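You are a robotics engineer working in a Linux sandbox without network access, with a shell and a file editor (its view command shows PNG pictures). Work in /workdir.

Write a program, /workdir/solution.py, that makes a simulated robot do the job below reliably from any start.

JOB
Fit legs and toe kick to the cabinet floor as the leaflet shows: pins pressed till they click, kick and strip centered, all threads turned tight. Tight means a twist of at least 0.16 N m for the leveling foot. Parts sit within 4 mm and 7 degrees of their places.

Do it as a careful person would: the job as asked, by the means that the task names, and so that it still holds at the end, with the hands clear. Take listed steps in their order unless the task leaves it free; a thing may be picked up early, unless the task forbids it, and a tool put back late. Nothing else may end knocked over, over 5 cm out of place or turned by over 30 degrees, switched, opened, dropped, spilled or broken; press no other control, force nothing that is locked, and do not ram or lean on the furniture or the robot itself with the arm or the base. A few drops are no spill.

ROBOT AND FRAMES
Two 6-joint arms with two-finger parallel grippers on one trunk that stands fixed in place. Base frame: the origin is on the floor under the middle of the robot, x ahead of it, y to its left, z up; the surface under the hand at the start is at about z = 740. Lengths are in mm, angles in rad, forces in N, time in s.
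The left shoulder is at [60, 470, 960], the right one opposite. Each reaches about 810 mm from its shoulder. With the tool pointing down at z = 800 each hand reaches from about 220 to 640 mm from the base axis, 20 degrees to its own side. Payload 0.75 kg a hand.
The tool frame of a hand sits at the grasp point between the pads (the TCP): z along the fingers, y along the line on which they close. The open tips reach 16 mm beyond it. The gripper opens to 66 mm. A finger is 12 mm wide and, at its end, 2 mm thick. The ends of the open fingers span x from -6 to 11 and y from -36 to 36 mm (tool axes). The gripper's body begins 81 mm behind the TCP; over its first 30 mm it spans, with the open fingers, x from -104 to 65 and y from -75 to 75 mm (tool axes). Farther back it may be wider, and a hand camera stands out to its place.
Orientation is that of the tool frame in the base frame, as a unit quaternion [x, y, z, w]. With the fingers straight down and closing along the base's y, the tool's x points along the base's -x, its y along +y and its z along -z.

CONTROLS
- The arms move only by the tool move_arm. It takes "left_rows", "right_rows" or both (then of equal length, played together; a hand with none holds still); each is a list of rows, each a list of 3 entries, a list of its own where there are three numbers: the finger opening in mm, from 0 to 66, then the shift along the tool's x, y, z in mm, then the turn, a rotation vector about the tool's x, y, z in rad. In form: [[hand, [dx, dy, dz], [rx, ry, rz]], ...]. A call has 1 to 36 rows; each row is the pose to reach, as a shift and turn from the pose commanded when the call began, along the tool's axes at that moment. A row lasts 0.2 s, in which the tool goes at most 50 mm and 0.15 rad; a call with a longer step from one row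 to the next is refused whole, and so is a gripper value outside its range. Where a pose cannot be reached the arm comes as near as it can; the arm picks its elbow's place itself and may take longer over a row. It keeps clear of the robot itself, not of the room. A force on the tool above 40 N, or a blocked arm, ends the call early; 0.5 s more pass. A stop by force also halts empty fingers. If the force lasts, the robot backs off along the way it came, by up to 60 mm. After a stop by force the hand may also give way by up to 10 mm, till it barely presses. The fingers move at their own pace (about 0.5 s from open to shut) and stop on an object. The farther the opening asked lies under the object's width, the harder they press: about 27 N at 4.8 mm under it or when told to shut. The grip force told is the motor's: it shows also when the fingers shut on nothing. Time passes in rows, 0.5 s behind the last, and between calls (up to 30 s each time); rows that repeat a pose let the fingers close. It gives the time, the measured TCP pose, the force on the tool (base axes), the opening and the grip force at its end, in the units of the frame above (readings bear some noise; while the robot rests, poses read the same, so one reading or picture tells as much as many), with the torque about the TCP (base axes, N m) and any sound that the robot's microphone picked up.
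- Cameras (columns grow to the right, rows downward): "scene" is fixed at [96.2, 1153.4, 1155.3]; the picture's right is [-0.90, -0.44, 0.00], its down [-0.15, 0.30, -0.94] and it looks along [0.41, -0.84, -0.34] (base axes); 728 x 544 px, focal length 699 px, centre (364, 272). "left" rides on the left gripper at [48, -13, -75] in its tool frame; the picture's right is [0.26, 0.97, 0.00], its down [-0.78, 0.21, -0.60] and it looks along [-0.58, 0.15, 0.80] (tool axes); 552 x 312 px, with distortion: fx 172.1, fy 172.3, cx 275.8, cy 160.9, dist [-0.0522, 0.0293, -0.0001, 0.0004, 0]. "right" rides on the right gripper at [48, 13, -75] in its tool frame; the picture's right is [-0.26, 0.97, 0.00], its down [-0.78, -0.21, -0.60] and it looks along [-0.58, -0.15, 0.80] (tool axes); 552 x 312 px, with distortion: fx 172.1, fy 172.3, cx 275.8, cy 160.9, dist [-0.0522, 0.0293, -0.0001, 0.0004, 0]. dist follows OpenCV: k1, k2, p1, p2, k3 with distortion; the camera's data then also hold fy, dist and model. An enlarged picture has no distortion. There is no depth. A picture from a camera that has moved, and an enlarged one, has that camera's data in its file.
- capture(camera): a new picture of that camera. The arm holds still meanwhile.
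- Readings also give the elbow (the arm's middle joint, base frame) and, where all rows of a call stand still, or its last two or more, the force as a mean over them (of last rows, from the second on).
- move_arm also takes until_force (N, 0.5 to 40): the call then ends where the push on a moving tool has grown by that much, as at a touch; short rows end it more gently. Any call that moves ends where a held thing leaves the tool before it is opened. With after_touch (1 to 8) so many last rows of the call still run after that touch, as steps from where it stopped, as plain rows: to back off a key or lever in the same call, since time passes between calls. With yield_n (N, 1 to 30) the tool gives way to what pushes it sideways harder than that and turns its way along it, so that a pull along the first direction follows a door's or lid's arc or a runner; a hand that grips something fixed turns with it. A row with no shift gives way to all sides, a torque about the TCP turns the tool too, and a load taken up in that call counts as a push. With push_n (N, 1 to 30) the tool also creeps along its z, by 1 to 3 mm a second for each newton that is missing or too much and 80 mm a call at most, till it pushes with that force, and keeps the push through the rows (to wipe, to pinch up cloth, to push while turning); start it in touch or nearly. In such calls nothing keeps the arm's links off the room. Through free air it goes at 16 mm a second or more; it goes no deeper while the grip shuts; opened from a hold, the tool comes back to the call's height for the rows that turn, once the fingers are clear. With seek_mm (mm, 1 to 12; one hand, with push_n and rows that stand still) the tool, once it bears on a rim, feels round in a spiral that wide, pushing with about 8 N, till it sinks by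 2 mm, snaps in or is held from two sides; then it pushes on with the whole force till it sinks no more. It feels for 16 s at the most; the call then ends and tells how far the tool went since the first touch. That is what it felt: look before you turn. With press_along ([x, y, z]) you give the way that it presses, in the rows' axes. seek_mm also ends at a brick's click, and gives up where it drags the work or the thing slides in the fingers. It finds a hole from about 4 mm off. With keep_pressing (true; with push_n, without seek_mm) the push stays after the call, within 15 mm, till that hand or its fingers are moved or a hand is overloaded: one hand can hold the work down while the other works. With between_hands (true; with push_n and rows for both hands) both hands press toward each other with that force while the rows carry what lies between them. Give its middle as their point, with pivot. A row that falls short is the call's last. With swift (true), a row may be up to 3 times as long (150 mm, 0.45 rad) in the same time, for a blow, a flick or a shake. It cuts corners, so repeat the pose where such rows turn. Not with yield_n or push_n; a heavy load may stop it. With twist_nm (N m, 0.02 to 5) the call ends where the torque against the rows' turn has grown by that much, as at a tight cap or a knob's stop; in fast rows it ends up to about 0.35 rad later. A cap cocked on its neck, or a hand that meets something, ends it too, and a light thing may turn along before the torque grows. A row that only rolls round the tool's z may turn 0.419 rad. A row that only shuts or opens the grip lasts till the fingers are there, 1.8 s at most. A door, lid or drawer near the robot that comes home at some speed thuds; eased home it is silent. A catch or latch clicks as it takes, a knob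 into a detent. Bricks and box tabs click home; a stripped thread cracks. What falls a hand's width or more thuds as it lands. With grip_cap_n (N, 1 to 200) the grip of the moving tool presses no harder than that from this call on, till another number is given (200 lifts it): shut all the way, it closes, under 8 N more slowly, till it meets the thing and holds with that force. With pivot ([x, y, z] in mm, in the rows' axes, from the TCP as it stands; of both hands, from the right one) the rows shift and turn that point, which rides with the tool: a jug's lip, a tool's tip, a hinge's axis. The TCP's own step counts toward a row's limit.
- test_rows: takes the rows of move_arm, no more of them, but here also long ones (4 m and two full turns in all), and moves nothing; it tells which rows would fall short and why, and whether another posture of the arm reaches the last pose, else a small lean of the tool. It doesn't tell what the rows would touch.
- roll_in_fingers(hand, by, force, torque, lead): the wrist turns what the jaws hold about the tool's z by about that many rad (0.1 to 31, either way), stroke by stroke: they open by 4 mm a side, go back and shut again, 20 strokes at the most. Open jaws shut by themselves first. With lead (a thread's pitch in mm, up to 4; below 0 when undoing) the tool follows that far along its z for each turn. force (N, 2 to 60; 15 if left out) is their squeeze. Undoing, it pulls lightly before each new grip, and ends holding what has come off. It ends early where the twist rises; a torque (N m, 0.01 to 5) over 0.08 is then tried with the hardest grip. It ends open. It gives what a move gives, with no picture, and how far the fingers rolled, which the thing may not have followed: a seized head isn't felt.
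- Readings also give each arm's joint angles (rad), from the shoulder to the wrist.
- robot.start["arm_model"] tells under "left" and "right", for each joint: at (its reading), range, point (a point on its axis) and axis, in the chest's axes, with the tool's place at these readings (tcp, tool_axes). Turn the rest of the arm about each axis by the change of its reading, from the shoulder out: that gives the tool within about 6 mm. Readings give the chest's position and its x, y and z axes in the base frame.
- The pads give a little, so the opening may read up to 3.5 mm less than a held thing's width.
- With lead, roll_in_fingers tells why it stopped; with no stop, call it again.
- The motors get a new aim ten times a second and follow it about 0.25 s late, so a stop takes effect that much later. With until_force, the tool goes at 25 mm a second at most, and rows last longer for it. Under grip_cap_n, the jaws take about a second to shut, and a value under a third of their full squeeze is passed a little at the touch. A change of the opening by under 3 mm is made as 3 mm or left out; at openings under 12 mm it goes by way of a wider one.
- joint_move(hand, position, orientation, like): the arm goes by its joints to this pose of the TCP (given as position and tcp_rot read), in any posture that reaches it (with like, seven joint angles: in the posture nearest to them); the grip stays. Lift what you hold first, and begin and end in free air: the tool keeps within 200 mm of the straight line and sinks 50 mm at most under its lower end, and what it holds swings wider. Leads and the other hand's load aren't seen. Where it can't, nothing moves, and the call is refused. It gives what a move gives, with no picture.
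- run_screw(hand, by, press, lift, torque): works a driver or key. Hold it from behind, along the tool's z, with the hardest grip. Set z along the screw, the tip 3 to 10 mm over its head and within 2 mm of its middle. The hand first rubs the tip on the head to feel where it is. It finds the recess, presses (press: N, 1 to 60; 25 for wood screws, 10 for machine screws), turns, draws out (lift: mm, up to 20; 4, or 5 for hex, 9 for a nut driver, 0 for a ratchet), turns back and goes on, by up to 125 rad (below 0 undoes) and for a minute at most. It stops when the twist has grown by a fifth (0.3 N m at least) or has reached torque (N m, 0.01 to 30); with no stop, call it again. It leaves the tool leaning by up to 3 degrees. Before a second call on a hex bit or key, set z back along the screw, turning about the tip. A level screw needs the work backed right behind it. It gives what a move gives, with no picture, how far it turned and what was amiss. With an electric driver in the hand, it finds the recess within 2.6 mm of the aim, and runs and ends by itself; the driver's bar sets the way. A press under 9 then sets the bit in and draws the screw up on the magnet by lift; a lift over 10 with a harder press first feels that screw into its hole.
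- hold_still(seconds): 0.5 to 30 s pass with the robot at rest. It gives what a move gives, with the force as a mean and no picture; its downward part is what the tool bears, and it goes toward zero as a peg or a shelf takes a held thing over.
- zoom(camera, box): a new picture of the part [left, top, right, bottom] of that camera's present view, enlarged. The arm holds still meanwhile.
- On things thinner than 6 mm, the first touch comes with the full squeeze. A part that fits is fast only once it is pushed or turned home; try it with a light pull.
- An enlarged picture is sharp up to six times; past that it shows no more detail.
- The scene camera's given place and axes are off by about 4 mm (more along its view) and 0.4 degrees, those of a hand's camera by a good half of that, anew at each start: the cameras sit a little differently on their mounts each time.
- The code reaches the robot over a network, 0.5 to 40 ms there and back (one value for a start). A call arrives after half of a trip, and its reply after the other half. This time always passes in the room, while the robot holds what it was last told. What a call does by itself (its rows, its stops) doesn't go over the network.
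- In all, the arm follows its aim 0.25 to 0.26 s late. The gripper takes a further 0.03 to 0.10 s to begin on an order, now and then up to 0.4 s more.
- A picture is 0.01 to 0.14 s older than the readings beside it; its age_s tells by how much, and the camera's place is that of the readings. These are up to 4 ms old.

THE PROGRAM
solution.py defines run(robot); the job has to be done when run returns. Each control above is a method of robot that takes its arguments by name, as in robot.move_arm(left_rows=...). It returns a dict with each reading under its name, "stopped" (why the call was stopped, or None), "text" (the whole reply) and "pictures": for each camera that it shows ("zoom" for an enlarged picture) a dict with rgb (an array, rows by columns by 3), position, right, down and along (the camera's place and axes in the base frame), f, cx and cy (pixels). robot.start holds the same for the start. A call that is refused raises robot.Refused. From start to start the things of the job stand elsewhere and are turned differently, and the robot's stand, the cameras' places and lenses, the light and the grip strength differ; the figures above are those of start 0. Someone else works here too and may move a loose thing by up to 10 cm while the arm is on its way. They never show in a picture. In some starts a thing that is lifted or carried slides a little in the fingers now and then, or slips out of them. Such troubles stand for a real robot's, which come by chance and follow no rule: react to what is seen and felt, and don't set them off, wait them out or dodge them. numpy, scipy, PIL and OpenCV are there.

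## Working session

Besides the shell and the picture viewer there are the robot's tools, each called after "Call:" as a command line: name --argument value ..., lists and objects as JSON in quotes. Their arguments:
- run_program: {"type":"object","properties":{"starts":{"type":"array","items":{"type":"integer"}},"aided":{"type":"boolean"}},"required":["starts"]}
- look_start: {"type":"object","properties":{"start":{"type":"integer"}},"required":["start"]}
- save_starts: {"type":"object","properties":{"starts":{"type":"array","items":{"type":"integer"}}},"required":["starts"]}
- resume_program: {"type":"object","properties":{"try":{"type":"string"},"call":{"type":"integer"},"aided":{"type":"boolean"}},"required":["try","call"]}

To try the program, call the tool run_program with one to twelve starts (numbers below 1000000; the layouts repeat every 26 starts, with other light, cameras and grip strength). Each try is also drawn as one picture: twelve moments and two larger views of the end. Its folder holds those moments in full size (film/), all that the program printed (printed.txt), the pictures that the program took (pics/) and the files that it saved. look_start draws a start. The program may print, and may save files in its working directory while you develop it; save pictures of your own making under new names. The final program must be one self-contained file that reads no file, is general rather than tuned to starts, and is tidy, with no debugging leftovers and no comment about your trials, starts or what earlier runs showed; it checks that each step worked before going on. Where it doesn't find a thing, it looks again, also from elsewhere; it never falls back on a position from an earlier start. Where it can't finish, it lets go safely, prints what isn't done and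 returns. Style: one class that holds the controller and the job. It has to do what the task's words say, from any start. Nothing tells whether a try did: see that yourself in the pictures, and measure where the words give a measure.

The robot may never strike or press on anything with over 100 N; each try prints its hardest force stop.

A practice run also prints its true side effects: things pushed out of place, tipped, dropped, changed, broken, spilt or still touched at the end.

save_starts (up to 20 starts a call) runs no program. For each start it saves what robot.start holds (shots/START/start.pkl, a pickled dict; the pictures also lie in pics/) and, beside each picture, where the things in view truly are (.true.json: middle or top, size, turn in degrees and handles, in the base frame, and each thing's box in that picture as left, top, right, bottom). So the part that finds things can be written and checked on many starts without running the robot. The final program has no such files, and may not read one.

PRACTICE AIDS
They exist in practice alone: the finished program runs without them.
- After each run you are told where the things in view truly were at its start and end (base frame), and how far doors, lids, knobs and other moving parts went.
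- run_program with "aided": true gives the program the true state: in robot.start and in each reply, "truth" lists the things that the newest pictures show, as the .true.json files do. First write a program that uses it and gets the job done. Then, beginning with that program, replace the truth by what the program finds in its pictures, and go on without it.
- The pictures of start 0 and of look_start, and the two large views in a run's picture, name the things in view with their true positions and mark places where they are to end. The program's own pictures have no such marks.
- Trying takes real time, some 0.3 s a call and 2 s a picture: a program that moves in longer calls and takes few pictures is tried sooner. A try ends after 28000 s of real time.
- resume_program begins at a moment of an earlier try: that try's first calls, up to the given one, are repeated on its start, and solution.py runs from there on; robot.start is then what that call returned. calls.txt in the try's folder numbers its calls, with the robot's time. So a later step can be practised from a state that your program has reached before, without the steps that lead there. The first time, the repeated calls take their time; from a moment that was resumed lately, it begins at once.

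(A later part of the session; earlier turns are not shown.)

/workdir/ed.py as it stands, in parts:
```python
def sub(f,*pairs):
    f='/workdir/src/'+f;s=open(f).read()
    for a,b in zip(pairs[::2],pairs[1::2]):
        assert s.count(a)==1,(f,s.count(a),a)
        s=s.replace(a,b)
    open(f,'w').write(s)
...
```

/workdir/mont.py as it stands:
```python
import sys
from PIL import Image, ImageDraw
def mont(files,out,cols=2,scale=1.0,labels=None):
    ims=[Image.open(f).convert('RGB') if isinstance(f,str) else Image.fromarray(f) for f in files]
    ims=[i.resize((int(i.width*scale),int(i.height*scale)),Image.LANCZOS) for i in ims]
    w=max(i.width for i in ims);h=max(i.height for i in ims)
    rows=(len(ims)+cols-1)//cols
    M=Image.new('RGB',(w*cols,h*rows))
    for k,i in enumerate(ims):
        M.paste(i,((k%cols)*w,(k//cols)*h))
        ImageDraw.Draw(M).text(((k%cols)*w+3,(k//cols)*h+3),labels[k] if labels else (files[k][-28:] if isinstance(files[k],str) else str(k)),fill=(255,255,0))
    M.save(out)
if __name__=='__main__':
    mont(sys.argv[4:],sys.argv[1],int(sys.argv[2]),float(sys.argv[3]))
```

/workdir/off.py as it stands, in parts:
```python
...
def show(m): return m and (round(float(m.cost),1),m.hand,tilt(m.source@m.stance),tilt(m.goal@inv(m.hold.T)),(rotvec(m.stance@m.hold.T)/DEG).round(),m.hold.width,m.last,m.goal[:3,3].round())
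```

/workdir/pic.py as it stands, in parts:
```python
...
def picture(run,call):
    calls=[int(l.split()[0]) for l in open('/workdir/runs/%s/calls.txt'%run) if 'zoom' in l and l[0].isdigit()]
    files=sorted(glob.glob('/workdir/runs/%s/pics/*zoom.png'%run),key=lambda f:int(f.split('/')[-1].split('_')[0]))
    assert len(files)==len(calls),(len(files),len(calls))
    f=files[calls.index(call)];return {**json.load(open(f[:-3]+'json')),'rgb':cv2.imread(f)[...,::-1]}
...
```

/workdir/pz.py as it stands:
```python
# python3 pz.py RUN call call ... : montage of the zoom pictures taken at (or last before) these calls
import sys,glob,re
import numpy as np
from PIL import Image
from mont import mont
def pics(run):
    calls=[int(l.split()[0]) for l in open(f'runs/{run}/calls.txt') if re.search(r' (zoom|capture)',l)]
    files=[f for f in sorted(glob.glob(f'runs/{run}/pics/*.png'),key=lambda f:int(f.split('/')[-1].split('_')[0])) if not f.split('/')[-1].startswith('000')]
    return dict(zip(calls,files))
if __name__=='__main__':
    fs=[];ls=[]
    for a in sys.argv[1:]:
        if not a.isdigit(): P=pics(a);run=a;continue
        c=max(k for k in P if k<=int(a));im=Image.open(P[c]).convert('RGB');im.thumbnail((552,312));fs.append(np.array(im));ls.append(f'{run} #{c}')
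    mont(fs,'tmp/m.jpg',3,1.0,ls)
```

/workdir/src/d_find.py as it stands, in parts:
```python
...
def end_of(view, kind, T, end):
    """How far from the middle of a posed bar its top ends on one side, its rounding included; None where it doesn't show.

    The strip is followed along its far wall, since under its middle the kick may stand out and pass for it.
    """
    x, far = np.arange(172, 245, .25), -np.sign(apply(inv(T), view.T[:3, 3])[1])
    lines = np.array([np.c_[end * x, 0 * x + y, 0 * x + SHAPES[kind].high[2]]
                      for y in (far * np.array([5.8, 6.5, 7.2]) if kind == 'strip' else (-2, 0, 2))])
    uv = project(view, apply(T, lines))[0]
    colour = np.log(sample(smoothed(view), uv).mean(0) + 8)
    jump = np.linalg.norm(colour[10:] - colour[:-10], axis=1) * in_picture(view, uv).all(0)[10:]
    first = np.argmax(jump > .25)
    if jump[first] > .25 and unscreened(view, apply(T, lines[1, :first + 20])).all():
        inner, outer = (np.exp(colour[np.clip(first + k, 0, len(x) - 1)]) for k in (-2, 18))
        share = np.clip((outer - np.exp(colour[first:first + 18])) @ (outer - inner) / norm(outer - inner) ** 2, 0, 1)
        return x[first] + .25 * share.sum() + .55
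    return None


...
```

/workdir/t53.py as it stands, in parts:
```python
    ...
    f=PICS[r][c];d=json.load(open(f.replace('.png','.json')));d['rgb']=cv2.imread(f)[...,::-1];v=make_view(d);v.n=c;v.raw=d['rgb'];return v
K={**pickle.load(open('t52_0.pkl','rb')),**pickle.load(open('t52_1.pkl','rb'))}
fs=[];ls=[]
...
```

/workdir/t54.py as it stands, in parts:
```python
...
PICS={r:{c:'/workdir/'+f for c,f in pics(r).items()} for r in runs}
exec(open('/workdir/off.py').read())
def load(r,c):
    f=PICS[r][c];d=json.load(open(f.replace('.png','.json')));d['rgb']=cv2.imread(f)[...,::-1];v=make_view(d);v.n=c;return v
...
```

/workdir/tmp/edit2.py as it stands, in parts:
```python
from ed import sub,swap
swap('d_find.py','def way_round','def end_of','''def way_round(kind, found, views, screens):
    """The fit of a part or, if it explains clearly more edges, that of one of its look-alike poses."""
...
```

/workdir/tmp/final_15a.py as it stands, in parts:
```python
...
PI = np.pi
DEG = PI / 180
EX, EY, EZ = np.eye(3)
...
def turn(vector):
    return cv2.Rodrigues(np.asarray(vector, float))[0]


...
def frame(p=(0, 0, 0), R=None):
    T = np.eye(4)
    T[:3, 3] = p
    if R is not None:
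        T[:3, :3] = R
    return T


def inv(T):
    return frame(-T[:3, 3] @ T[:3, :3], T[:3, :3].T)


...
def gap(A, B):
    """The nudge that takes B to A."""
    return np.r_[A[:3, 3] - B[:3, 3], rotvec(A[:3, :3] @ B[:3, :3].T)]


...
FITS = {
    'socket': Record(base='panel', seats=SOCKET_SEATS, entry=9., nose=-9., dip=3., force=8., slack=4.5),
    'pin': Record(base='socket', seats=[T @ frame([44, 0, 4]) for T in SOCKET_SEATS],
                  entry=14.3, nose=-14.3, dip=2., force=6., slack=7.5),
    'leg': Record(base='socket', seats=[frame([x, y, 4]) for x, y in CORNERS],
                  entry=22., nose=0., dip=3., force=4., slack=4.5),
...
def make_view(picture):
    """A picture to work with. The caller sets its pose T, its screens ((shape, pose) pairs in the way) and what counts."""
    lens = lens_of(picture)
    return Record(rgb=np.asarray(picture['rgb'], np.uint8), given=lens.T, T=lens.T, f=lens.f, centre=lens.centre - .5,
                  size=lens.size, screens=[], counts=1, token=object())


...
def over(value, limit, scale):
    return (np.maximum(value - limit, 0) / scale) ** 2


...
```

```bash
cd /workdir && python3 - <<'E'
import json,glob
for f in sorted(glob.glob('shots/*/pics/*scene*.true.json')+glob.glob('shots/*/*scene*.true.json'))[:4]:
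    d=json.load(open(f));d=d if isinstance(d,list) else d.get('things',d)
    for t in d:
        if any(k in str(t.get('name','')) for k in('strip','toe kick','panel')) and 'clip' not in t['name']: print(f,{k:v for k,v in t.items() if k!='box'})
E
grep -v -E "^[0-9]+ [0-9.]+ s (move_arm|zoom|capture)$" runs/051_start65/calls.txt | head; echo; grep -v -E "^[0-9]+ [0-9.]+ s (move_arm|zoom|capture)$" runs/051_start60/calls.txt | head; sed -n 1,226p src/f_arm.py
```

```text
shots/0/pics/000_scene.true.json {'name': 'cabinet floor panel', 'centre': [410.0, 203.0, 749.0], 'size': [380.0, 250.0, 18.0], 'yaw': -94.0, 'tilt': 0, 'foot_top_z': [740.0, 758.0]}
shots/0/pics/000_scene.true.json {'name': 'toe kick', 'centre': [649.0, 125.0, 786.0], 'size': [380.0, 12.0, 80.0], 'yaw': -84.0, 'tilt': 0, 'foot_top_z': [746.0, 826.0]}
shots/0/pics/000_scene.true.json {'name': 'sealing strip', 'centre': [577.0, 203.0, 748.0], 'size': [380.0, 19.0, 16.0], 'yaw': -90.0, 'tilt': 0, 'foot_top_z': [740.0, 756.0]}
shots/1/pics/000_scene.true.json {'name': 'cabinet floor panel', 'centre': [422.0, 205.0, 749.0], 'size': [380.0, 250.0, 18.0], 'yaw': -88.0, 'tilt': 0, 'foot_top_z': [740.0, 758.0]}
shots/1/pics/000_scene.true.json {'name': 'toe kick', 'centre': [641.0, 180.0, 786.0], 'size': [380.0, 12.0, 80.0], 'yaw': -96.0, 'tilt': 0, 'foot_top_z': [746.0, 826.0]}
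shots/1/pics/000_scene.true.json {'name': 'sealing strip', 'centre': [578.0, 200.0, 748.0], 'size': [380.0, 19.0, 16.0], 'yaw': -90.0, 'tilt': 0, 'foot_top_z': [740.0, 756.0]}
shots/10/pics/000_scene.true.json {'name': 'cabinet floor panel', 'centre': [397.0, 163.0, 749.0], 'size': [380.0, 250.0, 18.0], 'yaw': -90.0, 'tilt': 0, 'foot_top_z': [740.0, 758.0]}
shots/10/pics/000_scene.true.json {'name': 'toe kick', 'centre': [611.0, 174.0, 786.0], 'size': [380.0, 12.0, 80.0], 'yaw': -97.0, 'tilt': 0, 'foot_top_z': [746.0, 826.0]}
shots/10/pics/000_scene.true.json {'name': 'sealing strip', 'centre': [685.0, 197.0, 748.0], 'size': [380.0, 19.0, 16.0], 'yaw': 88.0, 'tilt': 0, 'foot_top_z': [740.0, 756.0]}
shots/101/pics/000_scene.true.json {'name': 'cabinet floor panel', 'centre': [404.0, 126.0, 749.0], 'size': [380.0, 250.0, 18.0], 'yaw': -85.0, 'tilt': 0, 'foot_top_z': [740.0, 758.0]}
shots/101/pics/000_scene.true.json {'name': 'toe kick', 'centre': [674.0, 147.0, 786.0], 'size': [380.0, 12.0, 80.0], 'yaw': -96.0, 'tilt': 0, 'foot_top_z': [746.0, 826.0]}
shots/101/pics/000_scene.true.json {'name': 'sealing strip', 'centre': [604.0, 104.0, 748.0], 'size': [380.0, 19.0, 16.0], 'yaw': -89.0, 'tilt': 0, 'foot_top_z': [740.0, 756.0]}
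1 0.8 s joint_move
3 3.6 s joint_move
230 370.1 s joint_move
524 830.3 s joint_move
638 1051.7 s joint_move
711 1154.6 s joint_move

1 0.8 s joint_move
3 4.0 s joint_move
366 563.2 s joint_move
670 1045.9 s joint_move
835 1289.2 s joint_move

# ---------------------------------------------------------------- the controller and the job

# The points of the table that each hand looks down on to see all of it.
SWEEPS = {
    'left': [(560, 130), (680, 200), (760, 400), (730, 620), (650, 400), (610, 640), (530, 400), (490, 640),
             (410, 400), (380, 640), (300, 400), (290, 620)],
    'right': [(560, 20), (680, -90), (670, -320), (550, -110), (550, -340), (430, -90), (430, -340), (310, -90), (310, -320)],
}
# The grip (N) that a foot is turned with, the twist (N m) that counts as tight, the time (s) that one part may take.
CLUTCH, TIGHT, PATIENCE = 19., .3, 700.
# How far each joint may move (rad) while a stroke turns a foot by ten degrees, and the slower pace of a leaning hand's stroke.
STROKE_STEPS, LEANING_PACE = np.array([.1, .07, .12, .3, .12, .35]), 1.7
Trouble = RuntimeError


class CabinetBase:
    """Controls both arms and does the job."""

    def __init__(self, robot):
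        self.robot = robot
        self.mishaps = (Trouble, ValueError, LookupError, ArithmeticError, cv2.error, robot.Refused)
        self.arms = {hand: Record(error=np.zeros(18), opening=66., held=None, white=None, trim=np.zeros(6), synced=False)
                     for hand in SIDE}
        self.things = [Record(kind='platform', T=frame(), fitted=False)]
        self.panel = None
        self.fitted = {}
        self.sightings = []
        self.vacant = []
        self.lost = []
        self.strayed = set()
        self.clicks = self.clock = self.deadline = 0
        self.busy = None
        self.scene = lens_of(robot.start['pictures']['scene'])
        self.note(robot.start)
        for hand, arm in self.arms.items():
            arm.lens = lens_of(robot.start['pictures'][hand])
            arm.given_mount = inv(arm.read) @ arm.lens.given
            arm.mount = arm.finger_mount = arm.given_mount
            arm.command = arm.read

    # ------------------------------------------------------------ readings

    def note(self, reply):
        self.clock = reply.get('clock', self.clock)
        self.clicks += any(word in reply.get('text', '').partition('heard')[2] for word in ('snap', 'click'))
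        for hand, arm in self.arms.items():
            if hand + '_position' in reply:
                q = np.delete(reply[hand + '_joint angles'], 2)
                arm.read = frame(reply[hand + '_position'], forward(hand, q)[:3, :3])
                arm.q = inverse(hand, arm.read)
                arm.width = reply[hand + '_opening']
                arm.force = np.array(reply.get(hand + '_mean force', reply[hand + '_force']))
                arm.torque = np.array(reply[hand + '_wrist_torque'])
        return reply

    def pose_at(self, hand, q):
        """Where the tool truly is at read joint angles q."""
        return forward(hand, q + joint_error(hand, q, self.arms[hand].error))

    def tool(self, hand):
        return self.pose_at(hand, self.arms[hand].q)

    def joints_for(self, hand, T, slack=0.):
        """Joint readings that put the tool truly at T, or None where the arm can't."""
        true = inverse(hand, T)
        if ((true < LOWEST_JOINTS - .12) | (true > HIGHEST_JOINTS + .12)).any():
            return None
        error = self.arms[hand].error
        q = true - joint_error(hand, true - error[:6], error)
        inside = (q > LOWEST_JOINTS - slack).all() and (q < HIGHEST_JOINTS + slack).all()
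        return q if inside and true[2] > LOWEST_JOINTS[2] - slack else None

    # ------------------------------------------------------------ free space

    def clearance(self, points, skip=()):
        """How far points stay from the table and the known things, up to 40 mm."""
        least = min(40., points[:, 2].min() - TABLE)
        low, high = points.min(0) - least, points.max(0) + least
        carried = [arm.held.thing for arm in self.arms.values() if arm.held]
        for thing in self.things:
            s = SHAPES[thing.kind]
            middle = apply(thing.T, s.middle)
            reach = abs(thing.T[:3, :3]) @ (s.high - s.middle)
            if (middle + reach < low).any() or (middle - reach > high).any():
                continue
            near = points[(abs(points - middle) < reach + max(least, 0)).all(1)]
            if len(near) and not any(thing is other for other in (*skip, *carried)):
                least = min(least, distance(s, apply(inv(thing.T), near)).min())
        return least

    def bulk(self, hand, opening=None, held=True):
        """Points of the hand and what it holds, in the tool frame."""
        arm = self.arms[hand]
        points = hand_points(2 * int(np.ceil((max(arm.opening, arm.width) if opening is None else opening) / 2)))
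        if held and arm.held:
            points = np.vstack([points, apply(arm.held.T, part_points(arm.held.thing.kind))])
        return points

    def line(self, hand, A, B, step=25.):
        """Joint path on which the tool goes straight from A to B, or None."""
        way = gap(B, A)
        count = int(max(1, np.ceil(norm(way[:3]) / step), np.ceil(norm(way[3:]) / .12)))
        path = [self.joints_for(hand, nudged(A, way * k / count), .06) for k in range(1, count + 1)]
        return None if any(q is None for q in path) else path

    def raised(self, hand, T, height):
        """Joint path from T up to a height, drawing in where the arm is too short for that."""
        if height <= T[2, 3]:
            return []
        inward = unit((shoulder(hand) - T[:3, 3] + T[:3, 2] * HAND) * [1, 1, 0])
        paths = [self.line(hand, T, moved(T, EZ * (height - T[2, 3]) + inward * pull)) for pull in (0, 15, 30, 60, 100, -40)]
        return max((path for path in paths if path), key=lambda path: min(path[-1][2], .6), default=None)

    def route(self, hand, goal):
        """The lowest joint path to a tool pose that keeps clear of everything, or None."""
        start, q_start, q_goal = self.tool(hand), self.arms[hand].q, self.joints_for(hand, goal, .06)
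        if q_goal is None:
            return None
        points = self.bulk(hand)
        ends = [(T[:3, 3], self.clearance(apply(T, points)) - 1.5) for T in (start, goal)]
        held = self.arms[hand].held
        low = (max if held and held.thing.kind == 'kick' else min)(start[2, 3], goal[2, 3])
        for share, height in product((1, .4), low + np.array([0, 25, 50, 80, 110, 150, 190, 240, 300])):
            up, down = self.raised(hand, start, height), self.raised(hand, goal, height)
            if up is None or down is None:
                continue
            a, b = [q_start, *up][-1], [q_goal, *down][-1]
            way = gap(forward(hand, b), forward(hand, a))
            count = int(max(1, norm(way[:3]) / 22, abs(b - a).sum() / .22))
            path = [*up, *(a + (b - a) * k / count for k in range(1, count + 1)), *[q_goal, *down][-2::-1]]
            for q in path:
                T = self.pose_at(hand, q)
                need = share * min(16, *(max(free, 0) + .05 * norm(T[:3, 3] - p) for p, free in ends))
                if self.clearance(apply(T, points)) < need:
                    break
            else:
                return path
        return None

    # ------------------------------------------------------------ motion

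    def send(self, hand, poses, **options):
        """Command poses (as the motors read them), one a row; tells whether the call ran through."""
        arm = self.arms[hand]
        steps = [inv(arm.command) @ T for T in poses]
        rows = [[float(arm.opening), s[:3, 3].tolist(), rotvec(s).tolist()] for s in steps]
        reply = self.note(self.robot.move_arm(**{hand + '_rows': rows}, **options))
        whole = not reply['stopped'] and 'out of reach' not in reply['text']
        arm.command = poses[-1] if whole else forward(hand, arm.q + self.lead(hand, arm.q))
        arm.synced &= whole
        arm.reply = reply
        return whole

    def lead(self, hand, q, direction=0.):
        """How far the joints' aims must lie ahead of q, against sag and against friction in a direction."""
        weight = weight_on(hand, q)
        return self.arms[hand].trim + SAG * weight + (PLAY + PLAY_UNDER_WEIGHT * abs(weight)) * direction

    def resync(self, hand):
        """Make the commanded pose, which no reading tells, a known one. The hand has to be in free air."""
        arm = self.arms[hand]
        goal = forward(hand, arm.q + self.lead(hand, arm.q))
        self.note(self.robot.joint_move(hand=hand, position=goal[:3, 3].tolist(), like=np.insert(arm.q, 2, 0).tolist(),
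                                        orientation=Rotation.from_matrix(goal[:3, :3]).as_quat().tolist()))
        arm.command, arm.synced = goal, True

    def follow(self, hand, path, pace=1., **options):
        """Run along a joint path, starting and ending gently."""
        arm = self.arms[hand]
        knots = np.array([inverse(hand, arm.command), *path])
        poses = [forward(hand, q) for q in knots]
        ways = np.array([gap(b, a) for a, b in zip(poses, poses[1:])])
        cost = np.maximum(np.linalg.norm(ways[:, :3], axis=1) / 44, np.linalg.norm(ways[:, 3:], axis=1) / .12)
        steps = abs(np.diff(knots, axis=0)).max(1) / np.interp(np.minimum(knots[1:, 2], knots[:-1, 2]), [.4, .9], [.06, .2])
        cost = np.r_[0, np.cumsum(np.maximum(cost, steps) + 1e-6)] / pace
        speeds = np.ones(int(np.ceil(cost[-1] + .9)))
        speeds[[0, -1]] = .55
        marks = np.cumsum(speeds) / speeds.sum() * cost[-1]
        rows = [forward(hand, [np.interp(m, cost, j) for j in knots.T]) for m in marks]
        while rows:
            turned = [norm(rotvec(inv(arm.command) @ T)) for T in rows[:36]]
            count = next((k for k, a in enumerate(turned) if a > 2.7), len(turned))
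            if not self.send(hand, rows[:count], **options):
                return False
            rows = rows[count:]
        return True

    def travel(self, hand, goal):
        """Go to a pose through free air. Joint friction can read as a touch, so a stop is followed by a slower try."""
        arm = self.arms[hand]
        for pace in (.6 if arm.held else 1., .3):
            if not arm.synced:
                self.resync(hand)
            path = self.route(hand, goal)
            for _ in range(2):
                if path is None and self.tool(hand)[2, 3] < TABLE + 200:
                    self.rise(hand, 35, .4)
                    path = self.route(hand, goal)
            if path is None:
                raise Trouble('no free way for the %s hand' % hand)
            arm.trim *= max(.3, 1 - norm(path[-1] - arm.q))
            if self.follow(hand, [q + self.lead(hand, q) for q in path], pace):
                return
            if arm.held and not self.grips(hand):
                break
        raise Trouble('the %s hand was stopped on its way' % hand)

    def grips(self, hand):
        """Whether the opening still is that of the part that was taken."""
        arm = self.arms[hand]
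        return -5 < arm.width - arm.held.hold.width < 2.5

    def set_fingers(self, hand, opening, **options):
        arm = self.arms[hand]
        arm.opening = float(np.clip(opening, 0, 66))
        self.send(hand, [arm.command], **options)

    def park(self, hand):
        goal = frame([300, 520 * SIDE[hand], 1010], pointing(0))
        if norm(self.tool(hand)[:3, 3] - goal[:3, 3]) > 30:
            self.travel(hand, goal)
```

```bash
cd /workdir && grep -n -B3 -A8 "^BARS" src/*.py; sed -n 205,240p runs/051_start65/calls.txt | tr '\n' ';'; echo; sed -n 345,400p runs/051_start60/calls.txt | tr '\n' ';'; echo; python3 pz.py 051_start65 205 215 222 229 234 240 051_start60 352 360 365 370 376 384
```

```text
src/e_grasp.py-23-         'leg': range(-12, 13, 6)}
src/e_grasp.py-24-TWISTS = dict.fromkeys(('socket', 'pin', 'leg', 'clip'), range(-24, 25, 8))
src/e_grasp.py-25-# A bar is hooked in: it leans about its outer lower edge, comes down beside its place and is pushed over.
src/e_grasp.py:26:BARS = {'kick': Record(edge=np.array([0, 6., 0]), lean=15 * DEG, aside=-3.5),
src/e_grasp.py-27-        'strip': Record(edge=np.array([0, 6.5, 0]), lean=13 * DEG, aside=4.)}
src/e_grasp.py-28-
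src/e_grasp.py-29-
src/e_grasp.py-30-@lru_cache(None)
src/e_grasp.py-31-def holds(kind):
src/e_grasp.py-32-    """All ways to hold a part: its pose in the tool frame and the width between the pads."""
src/e_grasp.py-33-    found = []
src/e_grasp.py-34-    for point, axis, width, (x, z), price in PINCHES[kind]:
205 320.9 s move_arm;206 320.9 s zoom;207 326.4 s move_arm;208 329.5 s move_arm;209 330.6 s move_arm;210 330.6 s zoom;211 332.0 s move_arm;212 332.9 s move_arm;213 334.2 s move_arm;214 334.2 s zoom;215 342.2 s move_arm;216 342.9 s move_arm;217 344.0 s move_arm;218 344.0 s zoom;219 345.1 s move_arm;220 346.2 s move_arm;221 347.5 s move_arm;222 347.5 s zoom;223 349.2 s move_arm;224 350.1 s move_arm;225 351.4 s move_arm;226 353.3 s move_arm;227 354.0 s move_arm;228 354.9 s move_arm;229 356.0 s move_arm;230 370.1 s joint_move;231 373.9 s move_arm;232 375.0 s move_arm;233 375.0 s zoom;234 376.4 s move_arm;235 377.3 s move_arm;236 378.6 s move_arm;237 378.6 s zoom;238 382.6 s move_arm;239 383.7 s move_arm;240 385.2 s move_arm;
345 535.1 s move_arm;346 535.1 s zoom;347 537.4 s move_arm;348 538.3 s move_arm;349 539.5 s move_arm;350 540.6 s move_arm;351 541.5 s move_arm;352 542.9 s move_arm;353 544.5 s move_arm;354 544.5 s zoom;355 549.8 s move_arm;356 550.9 s move_arm;357 550.9 s zoom;358 552.6 s move_arm;359 554.1 s move_arm;360 555.0 s move_arm;361 556.4 s move_arm;362 556.4 s zoom;363 556.4 s zoom;364 558.2 s move_arm;365 562.5 s move_arm;366 563.2 s joint_move;367 567.8 s move_arm;368 567.8 s zoom;369 569.2 s move_arm;370 569.2 s zoom;371 577.2 s move_arm;372 577.2 s zoom;373 604.5 s move_arm;374 604.5 s zoom;375 606.6 s move_arm;376 606.7 s zoom;377 615.4 s move_arm;378 616.5 s move_arm;379 616.5 s zoom;380 618.1 s move_arm;381 619.0 s move_arm;382 620.4 s move_arm;383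 620.4 s zoom;384 622.4 s move_arm;385 623.5 s move_arm;386 624.9 s move_arm;387 625.8 s move_arm;388 627.1 s move_arm;389 628.7 s move_arm;390 632.4 s move_arm;391 636.8 s move_arm;392 638.1 s move_arm;393 638.2 s zoom;394 639.8 s move_arm;395 641.5 s move_arm;396 642.5 s move_arm;397 644.0 s move_arm;398 644.0 s zoom;399 644.1 s zoom;400 645.6 s move_arm;
```

View /workdir/tmp/m.jpg

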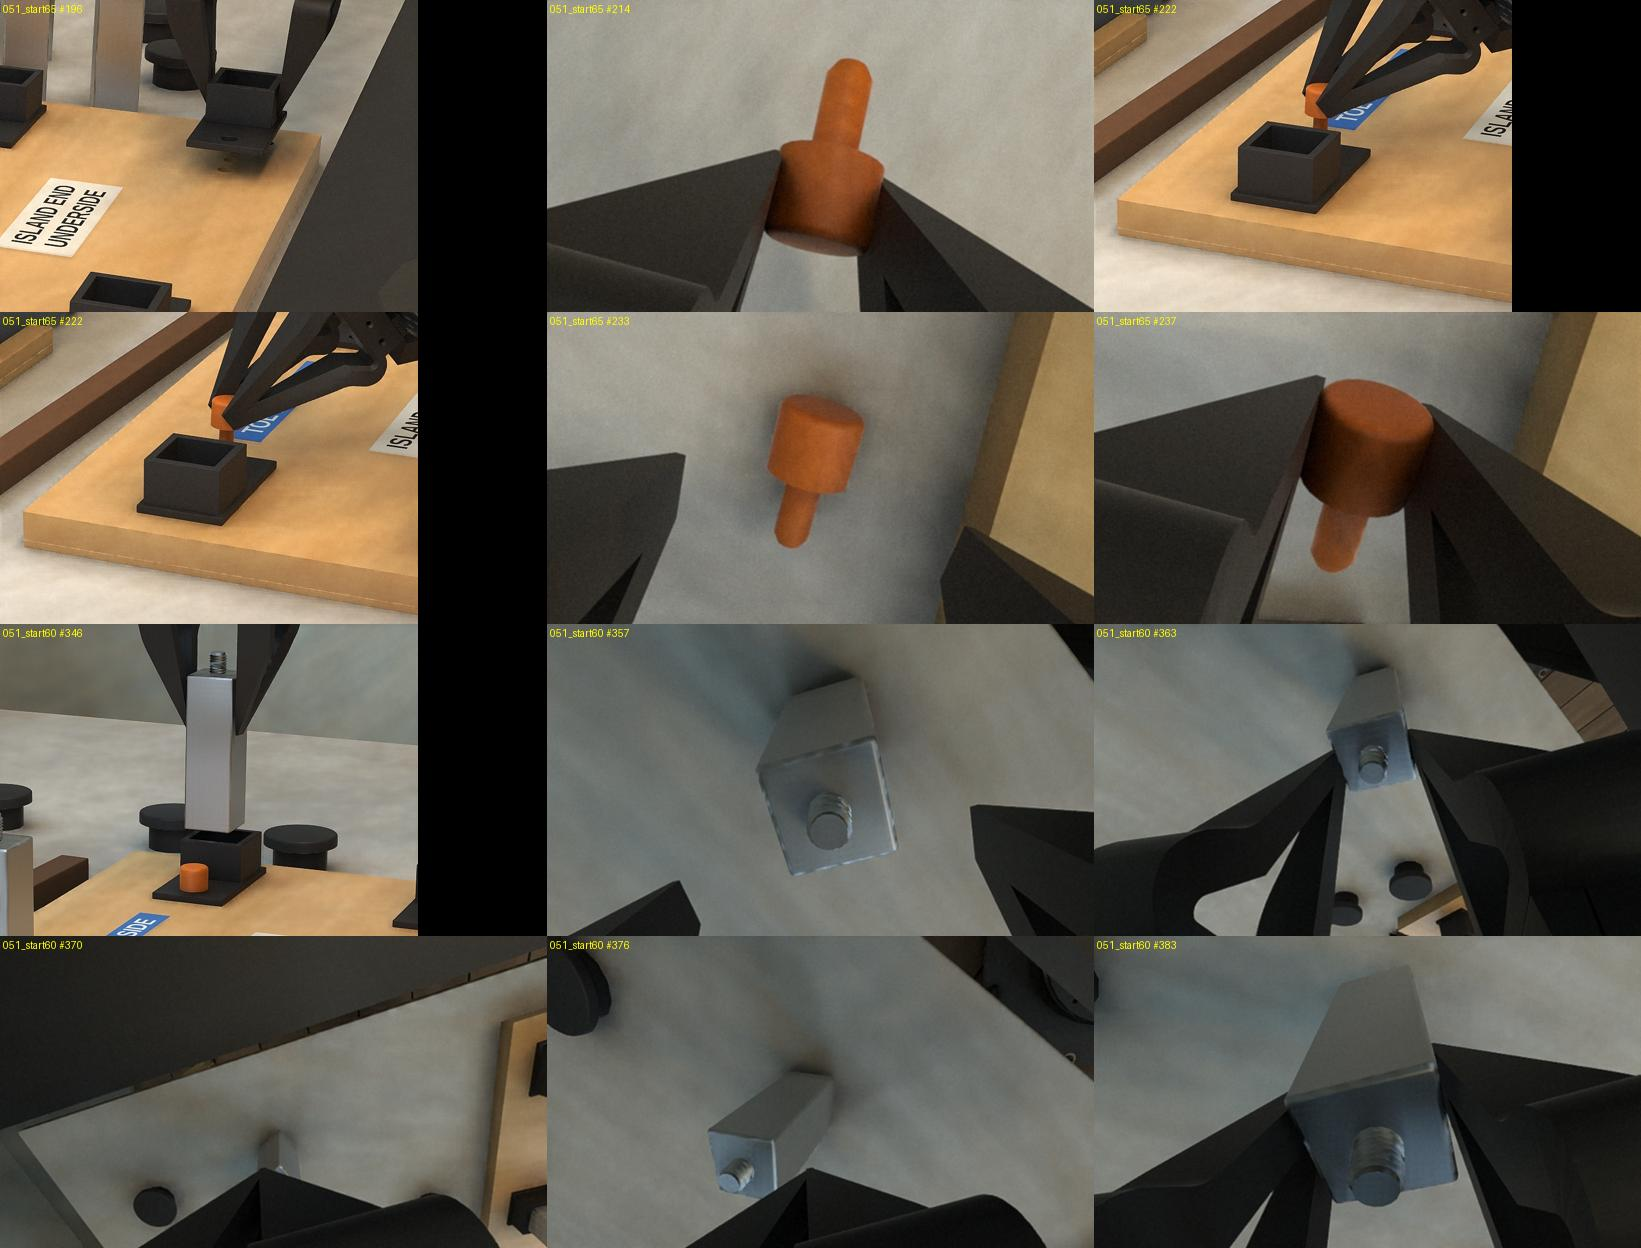

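```bash
cd /workdir && PYTHONPATH=. python3 - <<'E'
from ed import sub
sub('d_find.py', '''    """How far from the middle of a posed bar its top ends on one side, its rounding included; None where it doesn't show.
''', '''    """How far from the middle of a posed bar it ends on one side; None where that doesn't show.
''', '''return x[first] + .25 * share.sum() + .55''', '''return x[first] + .25 * share.sum() + BARS[kind].beyond''')
sub('e_grasp.py', '''# A bar is hooked in: it leans about its outer lower edge, comes down beside its place and is pushed over.
BARS = {'kick': Record(edge=np.array([0, 6., 0]), lean=15 * DEG, aside=-3.5),
        'strip': Record(edge=np.array([0, 6.5, 0]), lean=13 * DEG, aside=4.)}
''', '''# A bar is hooked in: it leans about its outer lower edge, comes down beside its place and is pushed over.
# Its true end lies a little beyond the end that its top shows in a picture.
BARS = {'kick': Record(edge=np.array([0, 6., 0]), lean=15 * DEG, aside=-3.5, beyond=.55),
        'strip': Record(edge=np.array([0, 6.5, 0]), lean=13 * DEG, aside=4., beyond=-.3)}
''')
sub('e_grasp.py', '''# Its true end lies a little beyond the end that its top shows in a picture.''',
 '''# beyond is how far its true end lies past the end that its top shows in a picture.''')
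E
python3 lint.py | grep -v "field unused"; ./build.sh && diff tmp/final_15a.py solution.py; cp solution.py tmp/final_15b.py
cat > t55.py <<'E'
import json,re,sys,glob
from pz import pics
runs=['051_start%d'%s for s in (56,58,60,62,64,65,75)]
PICS={r:{c:'/workdir/'+f for c,f in pics(r).items()} for r in runs}
exec(open('/workdir/off.py').read())
def load(r,c):
    f=PICS[r][c];d=json.load(open(f.replace('.png','.json')));d['rgb']=cv2.imread(f)[...,::-1];return make_view(d)
K={**pickle.load(open('t52_0.pkl','rb')),**pickle.load(open('t52_1.pkl','rb'))}
for r,true in zip(runs,(0,2.9,1.9,.5,2.2,3.3,1.8)):
    c,Tp,T=K[r];v=load(r,c);e=gap(inv(Tp@FITS['strip'].seats[0])@T,frame())
    flip=T@frame(R=turn(EZ*PI))
    print(r,'measured %.1f'%(e[0]+190-end_of(v,'strip',T,-1)),'flipped %.1f'%(e[0]+190-end_of(v,'strip',flip,1)),'true',true,
          'kick path %.1f'%end_of(v,'kick',T@frame([0,0,-64]),-1))
E
python3 t55.py
```

```text
longest line 130
799,801c799,805
<     """How far from the middle of a posed bar its top ends on one side, its rounding included; None where it doesn't show."""
<     x = np.arange(172, 245, .25)
<     lines = np.array([np.c_[end * x, 0 * x + y, 0 * x + SHAPES[kind].high[2]] for y in (-2, 0, 2)])
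---
>     """How far from the middle of a posed bar it ends on one side; None where that doesn't show.
> 
>     The strip is followed along its far wall, since under its middle the kick may stand out and pass for it.
>     """
>     x, far = np.arange(172, 245, .25), -np.sign(apply(inv(T), view.T[:3, 3])[1])
>     lines = np.array([np.c_[end * x, 0 * x + y, 0 * x + SHAPES[kind].high[2]]
>                       for y in (far * np.array([5.8, 6.5, 7.2]) if kind == 'strip' else (-2, 0, 2))])
809c813
<         return x[first] + .25 * share.sum() + .55
---
>         return x[first] + .25 * share.sum() + BARS[kind].beyond
944,945c948,950
< BARS = {'kick': Record(edge=np.array([0, 6., 0]), lean=15 * DEG, aside=-3.5),
<         'strip': Record(edge=np.array([0, 6.5, 0]), lean=13 * DEG, aside=4.)}
---
> # beyond is how far its true end lies past the end that its top shows in a picture.
> BARS = {'kick': Record(edge=np.array([0, 6., 0]), lean=15 * DEG, aside=-3.5, beyond=.55),
>         'strip': Record(edge=np.array([0, 6.5, 0]), lean=13 * DEG, aside=4., beyond=-.3)}
051_start56 measured 0.1 flipped 0.1 true 0 kick path 190.8
051_start58 measured 2.9 flipped 2.9 true 2.9 kick path 189.8
051_start60 measured 1.9 flipped 1.9 true 1.9 kick path 190.6
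051_start62 measured 0.7 flipped 0.7 true 0.5 kick path 191.0
051_start64 measured 2.2 flipped 2.2 true 2.2 kick path 188.7
051_start65 measured 2.7 flipped 2.7 true 3.3 kick path 189.6
051_start75 measured 1.4 flipped 1.4 true 1.8 kick path 189.8
```

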